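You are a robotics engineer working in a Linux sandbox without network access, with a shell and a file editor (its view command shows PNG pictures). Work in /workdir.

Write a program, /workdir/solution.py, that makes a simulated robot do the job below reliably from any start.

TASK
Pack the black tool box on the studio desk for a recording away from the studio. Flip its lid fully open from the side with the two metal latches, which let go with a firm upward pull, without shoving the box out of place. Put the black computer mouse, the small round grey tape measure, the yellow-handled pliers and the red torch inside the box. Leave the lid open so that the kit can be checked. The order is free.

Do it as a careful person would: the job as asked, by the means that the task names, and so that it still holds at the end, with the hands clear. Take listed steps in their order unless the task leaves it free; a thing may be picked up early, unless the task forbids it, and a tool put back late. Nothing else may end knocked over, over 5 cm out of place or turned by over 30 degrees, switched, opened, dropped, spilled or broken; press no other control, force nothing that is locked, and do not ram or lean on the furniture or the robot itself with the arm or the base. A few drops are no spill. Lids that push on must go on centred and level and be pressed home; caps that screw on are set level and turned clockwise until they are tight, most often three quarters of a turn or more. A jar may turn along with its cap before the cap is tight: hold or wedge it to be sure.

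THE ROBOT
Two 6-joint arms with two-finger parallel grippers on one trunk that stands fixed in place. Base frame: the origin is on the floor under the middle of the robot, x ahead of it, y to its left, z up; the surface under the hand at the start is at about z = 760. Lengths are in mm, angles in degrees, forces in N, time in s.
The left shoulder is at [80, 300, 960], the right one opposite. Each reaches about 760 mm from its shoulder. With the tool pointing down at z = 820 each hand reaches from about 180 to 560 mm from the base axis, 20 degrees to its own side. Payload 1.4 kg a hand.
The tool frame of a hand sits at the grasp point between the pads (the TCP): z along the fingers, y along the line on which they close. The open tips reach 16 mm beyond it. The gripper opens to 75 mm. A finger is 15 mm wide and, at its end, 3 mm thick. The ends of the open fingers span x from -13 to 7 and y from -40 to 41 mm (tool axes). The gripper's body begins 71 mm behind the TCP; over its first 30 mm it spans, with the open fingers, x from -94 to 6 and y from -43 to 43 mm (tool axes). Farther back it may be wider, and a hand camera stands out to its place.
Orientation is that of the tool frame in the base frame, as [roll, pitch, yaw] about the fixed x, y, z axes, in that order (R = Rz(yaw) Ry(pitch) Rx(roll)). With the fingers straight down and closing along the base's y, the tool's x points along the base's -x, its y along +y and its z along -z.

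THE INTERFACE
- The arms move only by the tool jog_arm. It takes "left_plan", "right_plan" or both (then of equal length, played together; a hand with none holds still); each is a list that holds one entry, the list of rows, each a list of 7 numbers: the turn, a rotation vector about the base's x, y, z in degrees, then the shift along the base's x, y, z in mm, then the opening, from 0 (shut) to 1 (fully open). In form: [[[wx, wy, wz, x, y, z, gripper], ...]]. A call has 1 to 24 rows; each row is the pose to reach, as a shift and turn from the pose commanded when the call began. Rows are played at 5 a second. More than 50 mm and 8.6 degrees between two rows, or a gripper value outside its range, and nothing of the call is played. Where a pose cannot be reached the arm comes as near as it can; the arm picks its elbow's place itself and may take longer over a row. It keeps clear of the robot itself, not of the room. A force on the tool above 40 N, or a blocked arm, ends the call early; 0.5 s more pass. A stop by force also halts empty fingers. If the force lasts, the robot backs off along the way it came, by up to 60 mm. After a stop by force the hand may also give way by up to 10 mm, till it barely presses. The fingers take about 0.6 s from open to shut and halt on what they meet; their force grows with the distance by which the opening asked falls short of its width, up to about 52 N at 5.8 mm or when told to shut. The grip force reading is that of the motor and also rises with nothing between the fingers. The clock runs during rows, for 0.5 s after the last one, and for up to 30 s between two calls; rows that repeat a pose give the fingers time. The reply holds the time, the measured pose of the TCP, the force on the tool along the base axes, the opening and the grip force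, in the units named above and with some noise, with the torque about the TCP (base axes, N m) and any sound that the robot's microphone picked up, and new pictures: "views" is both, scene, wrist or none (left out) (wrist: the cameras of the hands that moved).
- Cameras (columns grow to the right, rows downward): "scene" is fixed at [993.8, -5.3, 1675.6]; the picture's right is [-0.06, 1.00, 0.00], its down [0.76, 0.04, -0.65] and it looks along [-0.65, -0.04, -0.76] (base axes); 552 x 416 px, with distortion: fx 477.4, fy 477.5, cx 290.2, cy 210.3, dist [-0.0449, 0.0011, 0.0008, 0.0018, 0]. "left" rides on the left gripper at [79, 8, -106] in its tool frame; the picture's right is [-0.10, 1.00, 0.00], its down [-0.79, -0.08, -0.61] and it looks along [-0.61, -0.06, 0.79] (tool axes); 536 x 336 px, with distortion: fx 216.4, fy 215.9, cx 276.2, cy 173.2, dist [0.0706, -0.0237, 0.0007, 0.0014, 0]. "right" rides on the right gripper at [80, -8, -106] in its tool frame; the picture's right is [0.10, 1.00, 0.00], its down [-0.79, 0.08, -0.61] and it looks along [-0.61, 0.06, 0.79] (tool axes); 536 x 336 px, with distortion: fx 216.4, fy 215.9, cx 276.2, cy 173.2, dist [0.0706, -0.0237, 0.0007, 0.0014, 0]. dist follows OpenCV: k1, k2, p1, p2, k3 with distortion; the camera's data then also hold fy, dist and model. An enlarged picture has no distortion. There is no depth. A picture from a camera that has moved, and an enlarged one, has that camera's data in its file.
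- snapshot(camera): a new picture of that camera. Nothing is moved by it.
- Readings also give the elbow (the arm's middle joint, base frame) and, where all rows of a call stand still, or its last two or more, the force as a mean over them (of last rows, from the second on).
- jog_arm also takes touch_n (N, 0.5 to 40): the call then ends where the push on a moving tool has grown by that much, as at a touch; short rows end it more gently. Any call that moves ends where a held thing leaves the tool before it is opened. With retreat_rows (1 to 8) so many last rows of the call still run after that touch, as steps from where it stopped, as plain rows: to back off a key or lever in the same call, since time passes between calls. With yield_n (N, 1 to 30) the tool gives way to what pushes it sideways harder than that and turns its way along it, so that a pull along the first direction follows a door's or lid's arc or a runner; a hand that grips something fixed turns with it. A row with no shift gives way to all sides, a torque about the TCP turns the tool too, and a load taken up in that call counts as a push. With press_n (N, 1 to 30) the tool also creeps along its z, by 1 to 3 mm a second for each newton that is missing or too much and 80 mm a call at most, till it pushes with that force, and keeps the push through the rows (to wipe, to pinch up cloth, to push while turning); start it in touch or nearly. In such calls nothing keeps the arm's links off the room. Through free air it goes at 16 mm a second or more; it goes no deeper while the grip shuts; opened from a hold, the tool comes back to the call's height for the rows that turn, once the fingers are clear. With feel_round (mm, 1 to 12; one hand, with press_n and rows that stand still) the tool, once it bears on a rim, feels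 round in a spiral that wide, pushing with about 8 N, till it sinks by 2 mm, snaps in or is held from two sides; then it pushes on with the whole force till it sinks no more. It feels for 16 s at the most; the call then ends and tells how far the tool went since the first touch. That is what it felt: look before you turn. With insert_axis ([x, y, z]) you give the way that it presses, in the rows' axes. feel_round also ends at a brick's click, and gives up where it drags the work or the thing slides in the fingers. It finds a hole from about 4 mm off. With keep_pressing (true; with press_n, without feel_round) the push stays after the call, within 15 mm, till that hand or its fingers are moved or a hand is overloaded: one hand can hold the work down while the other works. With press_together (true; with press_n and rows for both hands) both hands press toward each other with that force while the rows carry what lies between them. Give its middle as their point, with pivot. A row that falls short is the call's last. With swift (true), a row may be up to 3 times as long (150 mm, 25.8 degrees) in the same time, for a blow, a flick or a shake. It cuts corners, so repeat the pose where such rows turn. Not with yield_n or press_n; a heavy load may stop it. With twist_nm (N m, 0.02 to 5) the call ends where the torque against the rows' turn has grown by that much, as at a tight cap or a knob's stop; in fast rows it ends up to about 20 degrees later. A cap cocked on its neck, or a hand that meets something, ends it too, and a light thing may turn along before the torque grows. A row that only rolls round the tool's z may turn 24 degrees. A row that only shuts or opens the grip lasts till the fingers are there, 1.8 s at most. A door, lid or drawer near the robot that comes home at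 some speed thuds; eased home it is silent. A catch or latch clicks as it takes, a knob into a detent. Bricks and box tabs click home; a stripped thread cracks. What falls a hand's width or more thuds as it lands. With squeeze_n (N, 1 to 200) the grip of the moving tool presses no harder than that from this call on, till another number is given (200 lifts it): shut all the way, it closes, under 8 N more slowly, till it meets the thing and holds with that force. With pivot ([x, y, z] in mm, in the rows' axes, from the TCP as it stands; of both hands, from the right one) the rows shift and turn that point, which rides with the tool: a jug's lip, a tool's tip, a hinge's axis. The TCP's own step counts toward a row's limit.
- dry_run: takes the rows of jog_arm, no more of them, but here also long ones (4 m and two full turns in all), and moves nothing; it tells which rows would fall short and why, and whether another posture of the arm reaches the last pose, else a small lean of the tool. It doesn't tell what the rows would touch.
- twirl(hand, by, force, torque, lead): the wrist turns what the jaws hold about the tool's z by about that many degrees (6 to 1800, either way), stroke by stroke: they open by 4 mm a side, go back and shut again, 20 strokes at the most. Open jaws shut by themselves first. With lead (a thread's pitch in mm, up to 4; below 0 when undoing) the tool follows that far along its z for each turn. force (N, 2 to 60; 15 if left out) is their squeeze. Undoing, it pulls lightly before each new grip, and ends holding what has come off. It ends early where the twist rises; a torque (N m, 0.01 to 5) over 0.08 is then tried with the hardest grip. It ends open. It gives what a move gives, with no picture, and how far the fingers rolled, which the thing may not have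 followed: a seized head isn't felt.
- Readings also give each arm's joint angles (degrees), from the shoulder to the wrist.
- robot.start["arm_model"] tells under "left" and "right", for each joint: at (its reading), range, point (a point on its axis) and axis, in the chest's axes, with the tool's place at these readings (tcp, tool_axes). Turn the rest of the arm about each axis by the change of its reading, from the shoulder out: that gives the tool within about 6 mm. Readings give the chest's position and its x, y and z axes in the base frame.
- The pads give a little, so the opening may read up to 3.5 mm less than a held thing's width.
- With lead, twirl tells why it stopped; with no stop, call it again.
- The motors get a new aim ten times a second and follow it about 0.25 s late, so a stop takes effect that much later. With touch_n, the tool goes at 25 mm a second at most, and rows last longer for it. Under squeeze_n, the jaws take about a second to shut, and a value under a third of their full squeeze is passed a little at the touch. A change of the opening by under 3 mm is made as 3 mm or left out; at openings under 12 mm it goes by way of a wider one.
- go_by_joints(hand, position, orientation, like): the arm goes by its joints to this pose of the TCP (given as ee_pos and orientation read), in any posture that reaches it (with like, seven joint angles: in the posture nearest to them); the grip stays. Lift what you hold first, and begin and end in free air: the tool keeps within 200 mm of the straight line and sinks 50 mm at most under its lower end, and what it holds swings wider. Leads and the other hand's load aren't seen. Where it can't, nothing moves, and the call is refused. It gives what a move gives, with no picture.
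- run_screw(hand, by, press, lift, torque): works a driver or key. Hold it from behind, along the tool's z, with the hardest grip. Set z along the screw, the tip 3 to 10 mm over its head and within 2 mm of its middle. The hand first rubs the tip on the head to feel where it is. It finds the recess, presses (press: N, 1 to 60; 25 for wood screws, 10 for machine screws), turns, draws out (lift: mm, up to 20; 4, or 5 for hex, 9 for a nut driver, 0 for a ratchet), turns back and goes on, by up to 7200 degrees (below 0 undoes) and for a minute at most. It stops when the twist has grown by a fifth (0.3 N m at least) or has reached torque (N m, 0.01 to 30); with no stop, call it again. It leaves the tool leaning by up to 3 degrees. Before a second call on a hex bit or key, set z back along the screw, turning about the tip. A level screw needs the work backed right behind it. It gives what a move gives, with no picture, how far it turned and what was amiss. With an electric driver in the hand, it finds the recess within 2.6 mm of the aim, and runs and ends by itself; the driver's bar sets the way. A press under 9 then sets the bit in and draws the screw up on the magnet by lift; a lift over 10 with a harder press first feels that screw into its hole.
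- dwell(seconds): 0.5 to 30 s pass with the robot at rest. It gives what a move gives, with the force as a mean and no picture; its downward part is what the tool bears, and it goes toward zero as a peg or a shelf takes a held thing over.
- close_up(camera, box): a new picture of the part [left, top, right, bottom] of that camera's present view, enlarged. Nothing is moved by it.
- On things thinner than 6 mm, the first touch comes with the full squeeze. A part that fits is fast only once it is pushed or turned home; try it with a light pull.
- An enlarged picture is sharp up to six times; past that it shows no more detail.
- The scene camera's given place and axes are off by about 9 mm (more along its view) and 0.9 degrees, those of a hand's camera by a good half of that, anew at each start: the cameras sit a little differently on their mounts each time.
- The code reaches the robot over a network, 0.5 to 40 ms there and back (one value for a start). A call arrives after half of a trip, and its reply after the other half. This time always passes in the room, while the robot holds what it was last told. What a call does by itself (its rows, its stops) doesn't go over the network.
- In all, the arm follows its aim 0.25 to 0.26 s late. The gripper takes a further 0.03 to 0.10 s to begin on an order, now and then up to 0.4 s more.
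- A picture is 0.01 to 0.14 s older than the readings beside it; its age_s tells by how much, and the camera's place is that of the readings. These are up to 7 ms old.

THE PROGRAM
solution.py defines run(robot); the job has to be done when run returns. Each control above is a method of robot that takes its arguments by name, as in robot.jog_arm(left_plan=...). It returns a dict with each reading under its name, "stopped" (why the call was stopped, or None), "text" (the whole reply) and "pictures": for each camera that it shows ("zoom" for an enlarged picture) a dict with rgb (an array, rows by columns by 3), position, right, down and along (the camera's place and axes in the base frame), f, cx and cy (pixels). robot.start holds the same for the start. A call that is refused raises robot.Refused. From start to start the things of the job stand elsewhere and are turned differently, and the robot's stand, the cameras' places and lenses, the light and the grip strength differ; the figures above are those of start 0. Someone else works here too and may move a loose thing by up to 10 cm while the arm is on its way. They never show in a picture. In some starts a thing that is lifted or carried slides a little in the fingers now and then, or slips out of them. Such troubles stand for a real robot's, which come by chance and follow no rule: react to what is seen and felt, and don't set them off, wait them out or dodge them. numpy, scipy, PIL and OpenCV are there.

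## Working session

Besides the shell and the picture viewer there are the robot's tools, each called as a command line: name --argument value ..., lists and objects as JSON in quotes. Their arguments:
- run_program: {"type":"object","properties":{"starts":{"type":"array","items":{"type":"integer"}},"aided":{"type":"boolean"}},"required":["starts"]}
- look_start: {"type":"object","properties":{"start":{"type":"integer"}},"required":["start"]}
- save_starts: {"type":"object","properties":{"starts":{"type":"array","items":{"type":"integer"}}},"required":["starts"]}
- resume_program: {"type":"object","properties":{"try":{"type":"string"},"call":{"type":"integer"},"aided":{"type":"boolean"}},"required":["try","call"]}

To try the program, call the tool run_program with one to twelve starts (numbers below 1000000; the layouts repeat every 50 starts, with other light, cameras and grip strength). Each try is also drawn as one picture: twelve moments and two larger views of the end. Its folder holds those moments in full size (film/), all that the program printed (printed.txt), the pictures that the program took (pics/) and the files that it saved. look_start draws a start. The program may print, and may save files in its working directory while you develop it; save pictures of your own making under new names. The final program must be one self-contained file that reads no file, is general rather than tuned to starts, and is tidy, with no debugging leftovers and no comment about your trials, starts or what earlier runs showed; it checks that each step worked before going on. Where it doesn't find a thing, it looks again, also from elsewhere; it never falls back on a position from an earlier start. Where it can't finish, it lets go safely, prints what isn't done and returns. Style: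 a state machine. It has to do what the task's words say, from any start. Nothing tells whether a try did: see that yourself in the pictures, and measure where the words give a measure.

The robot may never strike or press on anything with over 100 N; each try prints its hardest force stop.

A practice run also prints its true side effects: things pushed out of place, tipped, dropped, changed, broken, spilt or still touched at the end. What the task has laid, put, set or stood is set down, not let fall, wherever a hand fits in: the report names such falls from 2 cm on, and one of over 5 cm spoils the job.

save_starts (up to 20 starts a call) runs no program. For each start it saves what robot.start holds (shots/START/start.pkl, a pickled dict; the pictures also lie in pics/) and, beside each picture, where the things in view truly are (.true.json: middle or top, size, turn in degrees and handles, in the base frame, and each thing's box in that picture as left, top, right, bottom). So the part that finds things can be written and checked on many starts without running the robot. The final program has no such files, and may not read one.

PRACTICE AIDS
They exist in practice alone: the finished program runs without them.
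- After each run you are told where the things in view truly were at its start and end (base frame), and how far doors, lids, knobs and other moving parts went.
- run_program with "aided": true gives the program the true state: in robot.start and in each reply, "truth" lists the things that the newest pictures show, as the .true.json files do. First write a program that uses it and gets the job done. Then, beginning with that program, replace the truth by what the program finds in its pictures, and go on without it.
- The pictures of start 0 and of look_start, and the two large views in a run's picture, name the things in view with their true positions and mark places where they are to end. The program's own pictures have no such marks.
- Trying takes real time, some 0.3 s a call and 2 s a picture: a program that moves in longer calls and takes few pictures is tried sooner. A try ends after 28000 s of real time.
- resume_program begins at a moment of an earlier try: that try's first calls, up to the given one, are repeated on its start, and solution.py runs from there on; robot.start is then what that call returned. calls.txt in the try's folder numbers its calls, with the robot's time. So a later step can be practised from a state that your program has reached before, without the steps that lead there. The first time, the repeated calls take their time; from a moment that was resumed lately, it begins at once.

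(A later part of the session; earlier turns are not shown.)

```bash
cd /workdir; ls; ls dev; wc -l dev/p*.py; cat dev/build.sh; cat dev/state.py; ls runs | tail -8
```

```text
dev
pics
runs
shots
solution.py
start0
view
boxD.pkl
boxP.pkl
build.sh
common.py
data.py
dry.py
eps.py
fake.py
feas.py
feas2.py
kin.py
lib0.py
mkck.py
mkstate.py
mont.py
off.py
ov_arm.py
p1_kin.py
p2_eye.py
p2b_cal.py
p2c_find.py
p3_arm.py
p4_box.py
p4_old.bak
p5_things.py
p6_job.py
p6_old.bak
p6_old2.bak
p6_old3.bak
probe_bot.py
probe_latch.py
sfm.py
sim.py
sim2.py
sim3.py
state.py
sub.py
t1.py
t10.py
t11.py
t12.py
t13.py
t14.py
t15.py
t16.py
t17.py
t18.py
t19.py
t2.py
t20.py
t21.py
t22.py
t23.py
t24.py
t25.py
t3.py
t30.py
t31.py
t32.py
t33.py
t34.py
t35.py
t36.py
t37.py
t38.py
t39.py
t4.py
t40.py
t41.py
t42.py
t43.py
t44.py
t45.py
t46.py
t47.py
t48.py
t5.py
t50.py
t51.py
t52.py
t53.py
t54.py
t55.py
t56.py
t57.py
t58.py
t59.py
t6.py
t60.py
t61.py
t62.py
t63.py
t64.py
t65.py
t66.py
t67.py
t68.py
t69.py
t7.py
t70.py
t71.py
t8.py
t9.py
tail_lid.py
tail_log.py
tail_res.py
x1.py
x10.py
x11.py
x2.py
x3.py
x4.py
x5.py
x6.py
x7.py
x7lib.py
x8.py
x9.py
   318 dev/p1_kin.py
   130 dev/p2_eye.py
    98 dev/p2b_cal.py
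   151 dev/p2c_find.py
   173 dev/p3_arm.py
   235 dev/p4_box.py
   232 dev/p5_things.py
   572 dev/p6_job.py
    51 dev/probe_bot.py
    40 dev/probe_latch.py
  2000 total
#!/bin/sh
# usage: build.sh [dev tails...]
cd /workdir/dev; cat p1_kin.py p2_eye.py p2b_cal.py p2c_find.py p3_arm.py p4_box.py $(ls p5_*.py 2>/dev/null) p6_job.py "$@" > ../solution.py
VERBOSE=1; DEV_PATIENCE=10
046_start16
047_start7
048_start7
049_start34
050_start4
050_start7
051_start10
051_start7
```

```bash
cd /workdir; cat dev/p6_job.py
```

```text
# ----------------------------------------------------------------- the job

SURVEY = np.array([[-25, 30, 70, 75, 40, 75], [-40, 10, 95, 65, 35, 110], [-35, -5, 110, 80, 35, 100],
                   [50, 20, 70, 80, -5, 60], [30, 30, 35, 80, 30, 100], [40, -40, 115, 65, 10, 40],
                   [-20, -40, 95, 75, 20, -75], [45, 5, 105, 45, -35, -95], [55, 10, 95, 60, -40, -110],
                   [30, 30, 65, 75, -30, -65]], float)
PARK = np.array([-30, -10, 90, 75, 0, 0], float)
FIXED = [DESK_TOP, CHEST, MAST]
UNSEEN = Solid([700, 0, DESK], [520, 900, 215])
CAMERA = np.array([80.0, 0.0, -106.0])
BOX_WEIGHT, LID_WEIGHT, LID_RISE = 17.0, 6.0, 12.0
LID_TRIES, THING_TRIES, PATIENCE = 10, 7, 30


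def own(side, q):
    """A posture of the right arm, mirrored for the left one."""
    return q * np.array([-SIDES[side], 1, 1, 1, -SIDES[side], -SIDES[side]])


class Job:
    """The state machine: each state is a method that returns the name of the next one."""

    def __init__(self, robot):
        self.robot = robot
        self.arms = {side: Arm(robot, side) for side in SIDES}
        self.arms["right"].other, self.arms["left"].other = self.arms.values()
        self.things = [Thing(kind) for kind in KINDS]
        self.views, self.bystanders, self.brink, self.box, self.home, self.reach = [], [], None, None, None, None
        self.thing, self.move = None, None
        self.latched, self.tries, self.failures, self.returns = True, 0, 0, 0

    # -- helpers

    def room(self, but=None):
        """What stands still, without the box."""
        return FIXED + self.bystanders + [solid for thing in self.things if thing is not but and not thing.held
                                          for solid in thing.solids()]

    def around(self, arm):
        """Everything that an arm keeps clear of on its way."""
        return self.room() + self.box.solids() + arm.other.solids(margin=15)

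    def on_desk(self, places):
        return self.brink.distance(frames(places)[0]) > 0

    def go(self, arm, q, margin=35.0):
        if not arm.travel(q, self.around(arm), margin):
            raise Failed("the %s arm met something on its way" % arm.side)

    def park(self, arm):
        self.go(arm, own(arm.side, PARK))

    # -- looking round

    def survey(self):
        """Take pictures all round, calibrate the arms by them, and find the box, the things and what stands near."""
        high, first = FIXED + [UNSEEN], not self.views
        for arm in self.arms.values() if first else ():
            self.views.append(View(arm.side, self.robot.start))
            tcp = arm.pose[0]
            arm.straight(np.append(tcp[:2], max(tcp[2], DESK + 235)), step=30)
            arm.travel(own(arm.side, PARK), high)
        for arm in self.arms.values():
            for q in SURVEY if first else SURVEY[RANDOM.permutation(len(SURVEY))[:5]] + RANDOM.uniform(-9, 9, (5, 6)) * (1, 0, 0, 0, 1, 1):
                arm.travel(own(arm.side, q), high + arm.other.solids(), 20)
                self.views.append(arm.look())
            arm.travel(own(arm.side, PARK), high + arm.other.solids(), 20)
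        matches = calibrate(self.views, {side: arm.calibration for side, arm in self.arms.items()})
        for arm in self.arms.values():
            arm.goal = arm.q
        place, score = BOX_LOOK.locate(self.views, (330, -250), (760, 350), tries=3)[0]
        note("matches", matches, "box", place, round(score, 2))  #D
        if matches < 150 or score < 0.45:
            raise Failed("the box is not clearly seen")
        both = place + np.array([[0, 0, 0], [0, 0, 180]])
        self.box = Box(both[agreement(LATCH_EDGES, "grey", 0.6, self.views, *frames(both)).argmax()])
        self.home, self.brink = self.box.place.copy(), desk_brink(self.views)
        note("brink", self.brink.centre[0] + 500, rotvec(self.brink.axes)[2])  #D
        for thing in self.things:
            thing.place, score = thing.kind.look.locate(self.views, *REGION, self.box.solids(), allowed=self.on_desk)[0]
            thing.seen = score > thing.kind.sure + 0.12
            note(thing.kind.name, thing.place, round(score, 2), offset(self, thing))  #D
        for look, count, height, radius in ((BOTTLE_LOOK, 1, 215, 36), (CUP_LOOK, 2, 95, 45)):
            for place, score in look.locate(self.views, (300, -650), (740, 600), self.box.solids() + self.bystanders, tries=16)[:count]:
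                if score > 0.33:
                    self.bystanders.append(Solid([*place[:2], DESK], (0, 0, height - 0.6 * radius), radius=radius))
                    note("bystander", height, place[:2], round(score, 2), level=2)  #D
        return "choose"

    def look_at(self, arms, points, distance, screens, earlier):
        """A picture of some points, by the arm that sees them best and from another side than `earlier` views."""
        def score(q):
            tcp, axes, _ = forward(arm.side, q)
            eye = tcp + apply(axes, CAMERA)
            x, y, z = np.moveaxis(unit(points - eye[:, None]) @ axes, -1, 0)
            down, across, ray = abs(np.degrees(np.arctan2(-x, z)) - 17), abs(np.degrees(np.arcsin(y))), unit(middle - eye)
            value = -(2 * np.maximum(down - 11, 0) + 2 * np.maximum(across - 33, 0) + 0.3 * (down + across)).mean(1)
            value -= 0.1 * abs(np.linalg.norm(middle - eye, axis=1) - distance) + 60 * np.maximum(ray[:, 2] + 0.75, 0)
            value -= 0.04 * np.linalg.norm((q - arm.goal) * Q_WEIGHT, axis=1) + 60 * sum(s.hides(eye, middle) for s in screens)
            value -= sum(60 * np.maximum(0.5 - np.linalg.norm(ray - unit(middle - view.position), axis=1), 0) for view in earlier)
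            return value + 2 * room_and_gap(arm.side, q, arm.balls, solids, 40)

        plans, middle = [], points.mean(0)
        for arm in arms:
            arm.opening, solids = OPEN, self.around(arm)
            plans.append((*search(score, Q_LOW + 12, Q_HIGH - 12, 4000, 7), arm))
        q, _, arm = max(plans, key=lambda plan: plan[1])
        self.go(arm, q)
        return arm.look()

    def find_box(self):
        """Look at the box and correct its place and its lid's angle."""
        box, views = self.box, []
        corners = grid((-190, 190), (-95, 95), [125])
        points = np.vstack([pose_of(frame, corners)[0] for frame in (box.frame, box.frame, box.lid_frame(box.angle))])
        screens = [box.block(box.lid_frame(box.angle), (0, 0, 150), (260, 140, 30))] if box.is_open else []
        for reach, least in ((45, 0.3), (120, 0.28), (120, 0.24)):
            for arm in self.arms.values():
                views.append(self.look_at([arm], points, 450, screens, views))
            fits = [box.fit(views, reach, (0, 4)), (None, 0) if self.latched else box.fit(views, reach, (80, 108))]
            (_, rival), (state, score) = sorted(fits, key=lambda fit: fit[1])
            note("box fit", state[:3] - box.place, state[3], score, rival)  #D
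            if score > max(least, rival + 0.06) and np.linalg.norm(state[:2] - box.place[:2]) < 0.8 * reach:
                box.place, box.angle = state[:3], state[3]
                self.home = self.home if self.tries else box.place.copy()
                return
        raise Failed("the box is not where it was")

    def spot(self, thing, centre, reach, in_box):
        """Look at an area from two sides, then more closely at its likeliest spot; True if the thing is there."""
        def allowed(places):
            return (self.box.contains(places) == in_box) & self.on_desk(places)

        level, aim, views = DESK + in_box * Box.FLOOR, centre, []
        screens = self.box.solids() + self.bystanders
        for _ in range(4):
            points = np.append(aim, level + 20) + grid((-1, 1), (-1, 1), [0]) * (reach / 2 if len(views) < 2 else 30)
            views.append(self.look_at(self.arms.values(), points, 280, self.box.solids(), views))
            if len(views) > 1:
                found = [(place, score - thing.doubt(place), kind) for kind in thing.forms
                         for place, score in kind.look.locate(views, centre - reach, centre + reach, screens, level, 20, allowed)]
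                place, score, kind = max(found, key=lambda find: find[1] - find[2].sure)
                note("  spot", len(views), in_box, kind.name, place - thing.place, score, truth(self, thing, place))  #D
                if score > kind.sure + 0.08 * (len(views) == 2):
                    thing.kind, thing.place, thing.packed, thing.seen = kind, place, in_box, True
                    return True
                if score < kind.near:
                    break
                aim = place[:2]
        return False

    def find(self):
        """Look for a thing round its last place, then in the box and all over the desk."""
        thing = self.thing
        areas = [(thing.place[:2], 150, False)]
        if self.box.is_open:
            areas.insert(1 - self.box.contains(thing.place), (self.box.place[:2], 200, True))
        wide = grid((310, 580), (-400, -60, 280))
        areas += [(centre, 180, False) for centre in sorted(wide, key=lambda centre: np.linalg.norm(centre - thing.place[:2]))]
        if not any(self.spot(thing, *area) for area in areas):
            thing.tries += 3
            print("The %s is not to be seen." % thing.kind.name)
        return "choose"

    # -- the lid

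    def come_to_bar(self, lift):
        arm = self.arms[lift.side]
        arm.opening = 50.0
        self.go(arm, lift.posture(0, 30))
        arm.settle()
        return arm

    def take_bar(self, arm, lift, press=4):
        """Grip the carry bar deep between the pads, and note how the hand then lies in the box's frame."""
        arm.weight, arm.opening, arm.squeeze = 0.0, 50.0, 200
        arm.straight(*lift.poses(1), step=6)
        for arm.weight, arm.opening, arm.squeeze, rows in ((-3, 28.0, 200, 3), (-press, 0.0, 2, 5), (-press, 0.0, 200, 3)):
            arm.play([arm.goal] * rows)
        self.check_bar(arm)
        origin, axes = self.box.frame
        self.box.place[:2] += (arm.miss @ axes[:, 1]) * axes[:2, 1]
        lift.held = (arm.pose[0] - self.box.frame[0]) @ axes, axes.T @ arm.pose[1]
        note("bar", arm.side, arm.width, "miss", arm.miss @ self.box.frame[1], level=2)  #D

    def check_bar(self, arm):
        if not 14 < arm.width < 30:
            raise Failed("the carry bar is not in the hand")

    def leave_bar(self, arm, lift, angle):
        arm.grip(50)
        arm.weight, arm.trim = 0.0, np.zeros(6)
        arm.straight(*lift.poses(angle, 30))

    def move_bar(self, arm, lift, height):
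        """Bring the bar over the box's own place, with the box hanging by `height` or sliding on the desk.

        False if it comes up too easily for the whole box to hang from it.
        """
        tcp, axes = pose_of(Box(self.home).frame, *lift.held)
        arm.weight, arm.trim = BOX_WEIGHT * (height > 0), np.zeros(6)
        aim = inverse(arm.side, tcp + (height or 2) * UP, axes, nearest=True)
        arm.follow(joint_line(arm.q, aim), 8)
        for _ in range(8):
            miss = arm.miss * (1, 1, height > 0)
            note("  move_bar", height, arm.miss @ self.box.frame[1], arm.width, level=3)  #D
            self.check_bar(arm)
            if miss[2] > 12:
                return False
            if np.linalg.norm(miss) < (4 if height else 7):
                break
            arm.trim = np.clip(arm.trim + swung(arm.side, aim, -0.7 * miss) - aim, -8, 8)
            arm.play([aim] * 2)
        self.box.place = self.home + np.append((arm.pose[0] - tcp)[:2], rotvec(arm.pose[1] @ axes.T)[2])
        return True

    def lower_bar(self, arm, lift):
        """Let the bar down in a grip that it can turn in, and tell from the hand where the box then stands."""
        self.check_bar(arm)
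        tcp, axes = pose_of(self.box.frame, *lift.held)
        arm.weight, arm.trim = 0.0, np.zeros(6)
        arm.squeeze = 10 if arm.pose[0][2] > tcp[2] + LID_RISE else arm.squeeze
        arm.follow(joint_line(arm.q, inverse(arm.side, tcp, axes, nearest=True)), 8)
        arm.play([arm.goal] * 3)
        self.check_bar(arm)
        self.box.place[:2] += arm.miss[:2]

    def set_back(self, arm, lift):
        """Where the box has shifted, draw it back to its own place by the bar."""
        if np.linalg.norm((self.box.place - self.home) * (1, 1, 2)) > 12:
            self.move_bar(arm, lift, 0)
            arm.trim = np.zeros(6)
            arm.play([arm.q] * 2)

    def lid_comes(self, arm, lift):
        """In a light grip, pull too weakly for the whole box and roll the hand as the lid would; True if the lid comes up."""
        arm.squeeze, arm.trim = 18, np.zeros(6)
        for arm.weight, angle in ((7, 5), (9, 9), (11, 13)):
            tcp, axes = (pose_of(self.box.lid_frame(part), *lift.held) for part in (5, angle))
            arm.play([inverse(arm.side, tcp[0], axes[1], nearest=True)] * 5)
            self.check_bar(arm)
            rise = arm.pose[0][2] - DESK - lift.held[0][2]
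            note("  pull", arm.weight, "rise", round(rise), arm.width, level=2 - (rise > 8))  #D
            if rise > LID_RISE:
                return True
        return False

    def plan_unlatch(self):
        plans, plane = [], self.box.frame[1][:, 1:]
        for (side, arm), style in itertools.product(self.arms.items(), (Flick, Knock)):
            lift = max((Lift(self.box, side, angle, self.room(), style.LEAN, BOX_WEIGHT * (style.HANG > 0)) for angle in (18, 8)),
                       key=lambda lift: min(lift.value, 5) + 0.4 * lift.angle)
            if lift.value > -15:
                holder = [solid for tug in ((0, 0), style.TUG) for solid in arm.solids(swung(side, lift.posture(0), plane @ tug), 12)]
                plans.append((lift, style(self.box, arm.other.side, self.room() + holder)))
        if not plans:
            raise Failed("the carry bar is out of reach")
        return max(plans, key=lambda plan: min(plan[0].value, 0) + plan[0].value + plan[1].value)

    def jolt(self, arm, lift, blow, level):
        """Both hands' brisk rows; they end with the box on the desk and the striking hand clear."""
        helper, plane = arm.other, self.box.frame[1][:, 1:]
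        tugs, strokes = blow.LEVELS[min(level, len(blow.LEVELS) - 1)]
        if blow.HANG and not self.move_bar(arm, lift, blow.HANG):
            return
        height = blow.HANG and arm.pose[0][2] - DESK - lift.held[0][2]
        helper.follow(joint_line(helper.goal, blow.posture(blow.START, height=height)), 10)
        helper.settle()
        watch(self, "ready", height, arm.miss @ self.box.frame[1], helper.miss @ self.box.frame[1], level=2)  #D
        self.check_bar(arm)
        start = arm.goal
        rows = [arm.order(swung(arm.side, start, plane @ tug)) for tug in tugs]
        arm.weight, arm.trim = 2.0, np.zeros(6)
        rows.append(arm.order(swung(arm.side, start, (4 - blow.HANG) * UP)))
        jog({arm: rows, helper: [helper.order(blow.posture(shift, height=height)) for shift in (*strokes, blow.CLEAR)]}, swift=True)
        watch(self, "blow", level, "width", arm.width)  #D
        helper.follow(joint_line(helper.goal, blow.posture(blow.CLEAR)), 20)

    def unlatch(self):
        """One hand pulls the carry bar up firmly. Where that only lifts the box, the other one jolts it, harder each time."""
        lift, blow = self.plan_unlatch()
        note("lift", lift.side, lift.angle, lift.choice, round(lift.value), type(blow).__name__, blow.choice, round(blow.value))  #D
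        helper = self.arms[blow.side]
        self.park(helper.other)
        helper.opening = 0.0
        self.go(helper, blow.posture(blow.CLEAR), 25)
        arm = self.come_to_bar(lift)
        while True:
            self.take_bar(arm, lift)
            self.set_back(arm, lift)
            self.latched = not self.lid_comes(arm, lift)
            self.lower_bar(arm, lift)
            if not self.latched or self.tries > LID_TRIES:
                break
            self.take_bar(arm, lift, 7)
            if self.tries:
                self.jolt(arm, lift, blow, self.tries - 1)
            else:
                self.move_bar(arm, lift, 10)
                watch(self, "pulled", arm.miss @ self.box.frame[1], level=2)  #D
            self.tries += 1
            self.lower_bar(arm, lift)
            if arm.adrift:
                raise Failed("the hands were stopped short")
        self.leave_bar(arm, lift, 0)
        watch(self, "set back", self.box.place - self.home, "latched", self.latched)  #D
        self.find_box()
        return "choose"

    def plan_lid(self):
        room = self.room()
        plans = [(Lift(self.box, side, 103, room + arm.other.solids(own(arm.other.side, PARK))), None) for side, arm in self.arms.items()]
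        for angle in (20, 14, 9):
            if max(lift.value for lift, _ in plans) > 6:
                break
            for side, arm in self.arms.items():
                lift = Lift(self.box, side, angle, room)
                if lift.value > -10:
                    holder = arm.solids(lift.posture(0)) + arm.solids(lift.posture(angle))
                    push = Push(self.box, arm.other.side, angle, room, holder)
                    lift.value = min(lift.value, push.value + 6)
                    plans.append((lift, push))
        return max(plans, key=lambda plan: plan[0].value)

    def swing_lid(self, arm, lift, start, end):
        angles = np.linspace(start, end, int((end - start) / 3.5) + 2)[1:]
        jog({arm: [arm.order(lift.posture(angle), self.box.lid_load(angle)) for angle in angles]})

    def open_lid(self):
        """Raise the lid by its bar; where that hand cannot take it all the way, the other one pushes it over."""
        lift, push = self.plan_lid()
        note("lift", lift.side, lift.angle, lift.choice, round(lift.value), push and (push.choice, round(push.value)))  #D
        helper = self.arms[lift.side].other
        self.park(helper)
        if push:
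            self.park(helper.other)
            helper.opening = 0.0
            self.go(helper, push.posture(push.first, 70))
            helper.settle()
        arm = self.come_to_bar(lift)
        self.take_bar(arm, lift)
        self.latched = not self.lid_comes(arm, lift)
        if self.latched:
            self.lower_bar(arm, lift)
            raise Failed("the lid does not come up")
        self.swing_lid(arm, lift, min(lift.angle, 9), lift.angle)
        self.check_bar(arm)
        watch(self, "lifted", arm.width, arm.miss @ self.box.frame[1])  #D
        if push:
            helper.straight(*push.poses(push.first), step=10)
            helper.weight = LID_WEIGHT / 3
            helper.play(push.posture(np.linspace(push.first, push.wedge, 4)))
            watch(self, "under", helper.miss @ self.box.frame[1])  #D
        self.leave_bar(arm, lift, lift.angle)
        self.box.angle = lift.angle if push else Box.WIDE_OPEN
        self.park(arm)
        watch(self, "left")  #D
        if push:
            helper.play(push.posture(np.arange(push.wedge, push.LAST, 2.5)))
            watch(self, "pushed", helper.miss @ self.box.frame[1])  #D
            helper.weight = 0.0
            helper.straight(helper.pose[0] - 25 * self.box.frame[1][:, 1])
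            helper.opening = OPEN
            self.box.angle = Box.WIDE_OPEN
            self.park(helper)
        self.find_box()
        watch(self, "end")  #D
        if not self.box.is_open:
            raise Failed("the lid did not stay open")
        return "choose"

    # -- the things

    def plan_move(self, thing):
        """The next move for a thing and its worth: into the box, or first to a spot from which that goes better."""
        opened, room = Box(self.box.place, Box.WIDE_OPEN), self.room(thing)
        self.reach = self.reach or {side: Reach(opened, side, FIXED + self.bystanders) for side in SIDES}
        packed = [solid for other in self.things if other.packed and other is not thing for solid in other.solids()]

        def packings(anywhere):
            return [Packing(thing, side, room, opened, self.reach[side], packed, anywhere) for side in SIDES]

        plans = [(packing.value, packing) for packing in packings(False)]
        direct = max(value for value, _ in plans)
        for packing, side in itertools.product(packings(True) if direct < 8 else (), SIDES):
            if packing.value > direct + 8:
                staging = Staging(thing, side, room + opened.solids(), self.brink, packing)
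                plans.append((packing.value + min(staging.value - 10, 0) - 8, staging))
                if not self.box.is_open and staging.value < 10:
                    staging = Staging(thing, side, room + self.box.solids(), self.brink, packing, early=True)
                    plans.append((packing.value + min(staging.value - 10, 0) - 11, staging))
        return max(plans, key=lambda plan: plan[0])[::-1]

    def choose(self):
        """Pick the next step. A thing that is better taken while the lid is shut is moved aside first."""
        left = [thing for thing in self.things if not thing.packed and thing.tries < THING_TRIES]
        if not self.box.is_open:
            left = [thing for thing in left if not thing.waits]
            if not left:
                return "finish" if self.latched and self.tries > LID_TRIES else "unlatch" if self.latched else "open_lid"
        if not left:
            return "finish"
        thing = self.thing = min(left, key=lambda thing: thing.tries)
        if not thing.seen:
            return "find"
        self.move, value = self.plan_move(thing)
        note(thing.kind.name, type(self.move).__name__, self.move.side, self.move.choice, value, "fall", self.move.choice is not None and self.move.target(self.move.choice)[2], level=2 - self.box.is_open - self.move.early)  #D
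        if not self.box.is_open and not self.move.early:
            thing.waits = True
        elif value > -8 - 12 * thing.tries:
            return "pick"
        else:
            thing.tries, thing.seen = thing.tries + 1, self.move.choice is not None
        return "choose"

    def pick(self):
        """Hover over the thing, make sure that it still lies there, and take it."""
        move, thing = self.move, self.thing
        kind, arm, hover = move.kind, self.arms[move.side], move.choice[4]
        self.park(arm.other)
        arm.opening = OPEN
        self.go(arm, inverse(arm.side, *backed(*move.hold(), hover), nearest=True))
        arm.settle(3)
        views = [arm.look()]
        place, score = kind.look.adjust(views, thing.place)
        rival = kind.look.locate(views, thing.place[:2] - 110, thing.place[:2] + 110, self.box.solids(), DESK, 12, self.on_desk)[0]
        note("  hover", place - thing.place, score, "rival", rival[0] - place, rival[1], truth(self, thing, place))  #D
        thing.seen, thing.tries = False, thing.tries + 1
        if score < kind.near or rival[1] > score + 0.08:
            thing.missed.append(place)
            return "find"
        thing.place, arm.opening = place, kind.opening
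        arm.straight(*backed(*move.hold(), 30), step=15)
        arm.settle()
        done = arm.straight(*move.hold(), step=8)
        arm.weight = -kind.press
        done = done and arm.play([arm.goal] * 2)
        note("  down", arm.miss @ arm.pose[1], arm.goal[2])  #D
        if not done or np.linalg.norm(arm.miss) > 12:
            raise Failed("the fingers met something over the " + kind.name)
        arm.opening, arm.squeeze = 0.0, kind.squeeze
        arm.play([arm.goal] * 7)
        note("  grip", arm.width, arm.miss @ arm.pose[1])  #D
        if not kind.fits(arm.width):
            thing.missed.append(place)
            raise Failed("the %s is not in the hand" % kind.name)
        arm.weight, arm.load = kind.weight, np.c_[move.load(move.choice), kind.balls[:, 3]]
        thing.held, self.returns = True, 0
        self.carry(arm, backed(*move.hold(), hover), 10)
        note("  up", arm.width, truth(self, thing), level=2)  #D
        return "put"

    def carry(self, arm, pose, step, slack=15.0):
        """A straight move with the thing in the hand; where it is held up, the hand goes back."""
        start = forward(arm.side, arm.goal)[:2]
        done = arm.straight(*pose, step=step)
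        if done and np.linalg.norm(arm.miss) > slack:
            arm.settle(slack)
        if not self.thing.kind.fits(arm.width):
            raise Failed("the %s has slipped" % self.thing.kind.name)
        if not done or np.linalg.norm(arm.miss) > slack:
            note("  held up", arm.miss, truth(self, self.thing))  #D
            arm.straight(*start)
            raise Failed("the %s met something" % self.thing.kind.name)

    def let_go(self, arm):
        """Open the fingers a little, and note where that leaves the thing."""
        thing = self.thing
        origin, axes = pose_of(arm.pose, *relative(self.move.grip(self.move.choice)))
        thing.place, thing.held = np.append(origin[:2], np.degrees(np.arctan2(axes[1, 0], axes[0, 0]))), False
        arm.weight, arm.load, arm.opening = 0.0, np.zeros((0, 4)), min(arm.width + 13, OPEN)
        arm.play([arm.goal] * 4)

    def set_down(self, arm, way):
        """Carry the thing to the last pose of a way, go down it to the first, let go and come back."""
        self.go(arm, inverse(arm.side, *way[-1], nearest=True))
        note("  over", arm.width, truth(self, self.thing))  #D
        for pose in way[:0:-1]:
            self.carry(arm, pose, 12, 15 if pose is not way[1] else 30)
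            arm.settle(2.5 if np.linalg.norm(arm.miss) < 8 else np.inf)
        self.carry(arm, backed(*way[0], 0, -3), 6, 45)
        note("  set", arm.width, arm.miss, truth(self, self.thing))  #D
        self.let_go(arm)
        arm.straight(*way[1], step=8)
        arm.straight(*way[-1], step=20)
        note("  left", truth(self, self.thing, self.thing.place))  #D

    def put(self):
        """Set the thing down in the box, or on its spot on the desk."""
        move = self.move
        self.set_down(self.arms[move.side], [backed(*move.target(move.choice)[:2], *step) for step in move.WAY_OUT])
        self.thing.tries -= 1
        self.thing.packed, self.thing.waits = isinstance(move, Packing), True
        return "check"

    def check(self):
        """See that the thing lies where it was put. What was let go deep in the box is there unless it shows outside."""
        thing = self.thing
        if not self.spot(thing, thing.place[:2], 70, thing.packed) and thing.packed:
            self.spot(thing, self.box.place[:2], 200, True) or self.spot(thing, self.box.place[:2], 330, False)
        return "choose"

    # -- failures and the end

    def lower(self, arm):
        """With no way left to a better spot, lower what the hand holds till it stands, and let go."""
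        for _ in range(30):
            if not arm.straight(forward(arm.side, arm.goal)[0] - 15 * UP) or arm.miss[2] > 12:
                break
        self.let_go(arm)

    def empty(self, arm):
        """Take a held thing back to where it lay, and draw the fingers off whatever they touch."""
        if len(arm.load):
            arm.play([arm.goal] * 3)
            if not self.thing.kind.fits(arm.width):
                note("  slipped at", arm.pose[0], arm.width, truth(self, self.thing, self.thing.place))  #D
                self.let_go(arm)
            elif self.returns == 3:
                self.lower(arm)
            else:
                self.returns += 1
                self.set_down(arm, [backed(*self.move.hold(), back) for back in (0, 22, self.move.choice[4])])
        if arm.opening < OPEN:
            arm.weight, arm.trim, arm.opening = 0.0, np.zeros(6), min(arm.width + 13, OPEN)
            arm.play([arm.q] * 3)
            arm.straight(*backed(*arm.pose, 35))
            arm.opening = OPEN

    def recover(self):
        """After a failed step: empty the hands, and see how the box stands."""
        for arm in self.arms.values():
            self.empty(arm)
        if self.failures > PATIENCE:
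            return "finish"
        if not self.box:
            return "survey"
        self.find_box()
        return "choose"

    def finish(self):
        """Take a last look at the lid, and get the hands clear."""
        if self.box and self.failures <= PATIENCE:
            was_open = self.box.is_open
            self.find_box()
            if was_open and not self.box.is_open:
                raise Failed("the lid has fallen")
        for arm in self.arms.values() if self.box else ():
            self.park(arm)
        return "done"

    def report(self):
        undone = ["the %s is not in the box" % thing.kind.name for thing in self.things if not thing.packed]
        undone += [] if self.box and self.box.is_open else ["the lid is not open"]
        print("Not done: %s." % "; ".join(undone) if undone else "The kit is in the box and the lid is open.")


def run(robot):
    job, state = Job(robot), "survey"
    job, state = resumed(job, state)  #D
    while state != "done" and job.failures < PATIENCE + 4:
        checkpoint(job, state)  #D
        try:
            state = getattr(job, state)()
        except (Failed, robot.Refused) as problem:
            print("%s: %s" % (state, problem))
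            job.failures, state = job.failures + 1, "recover"
            if job.failures > DEV_PATIENCE: break  #D
    checkpoint(job, state)  #D
    job.report()
```

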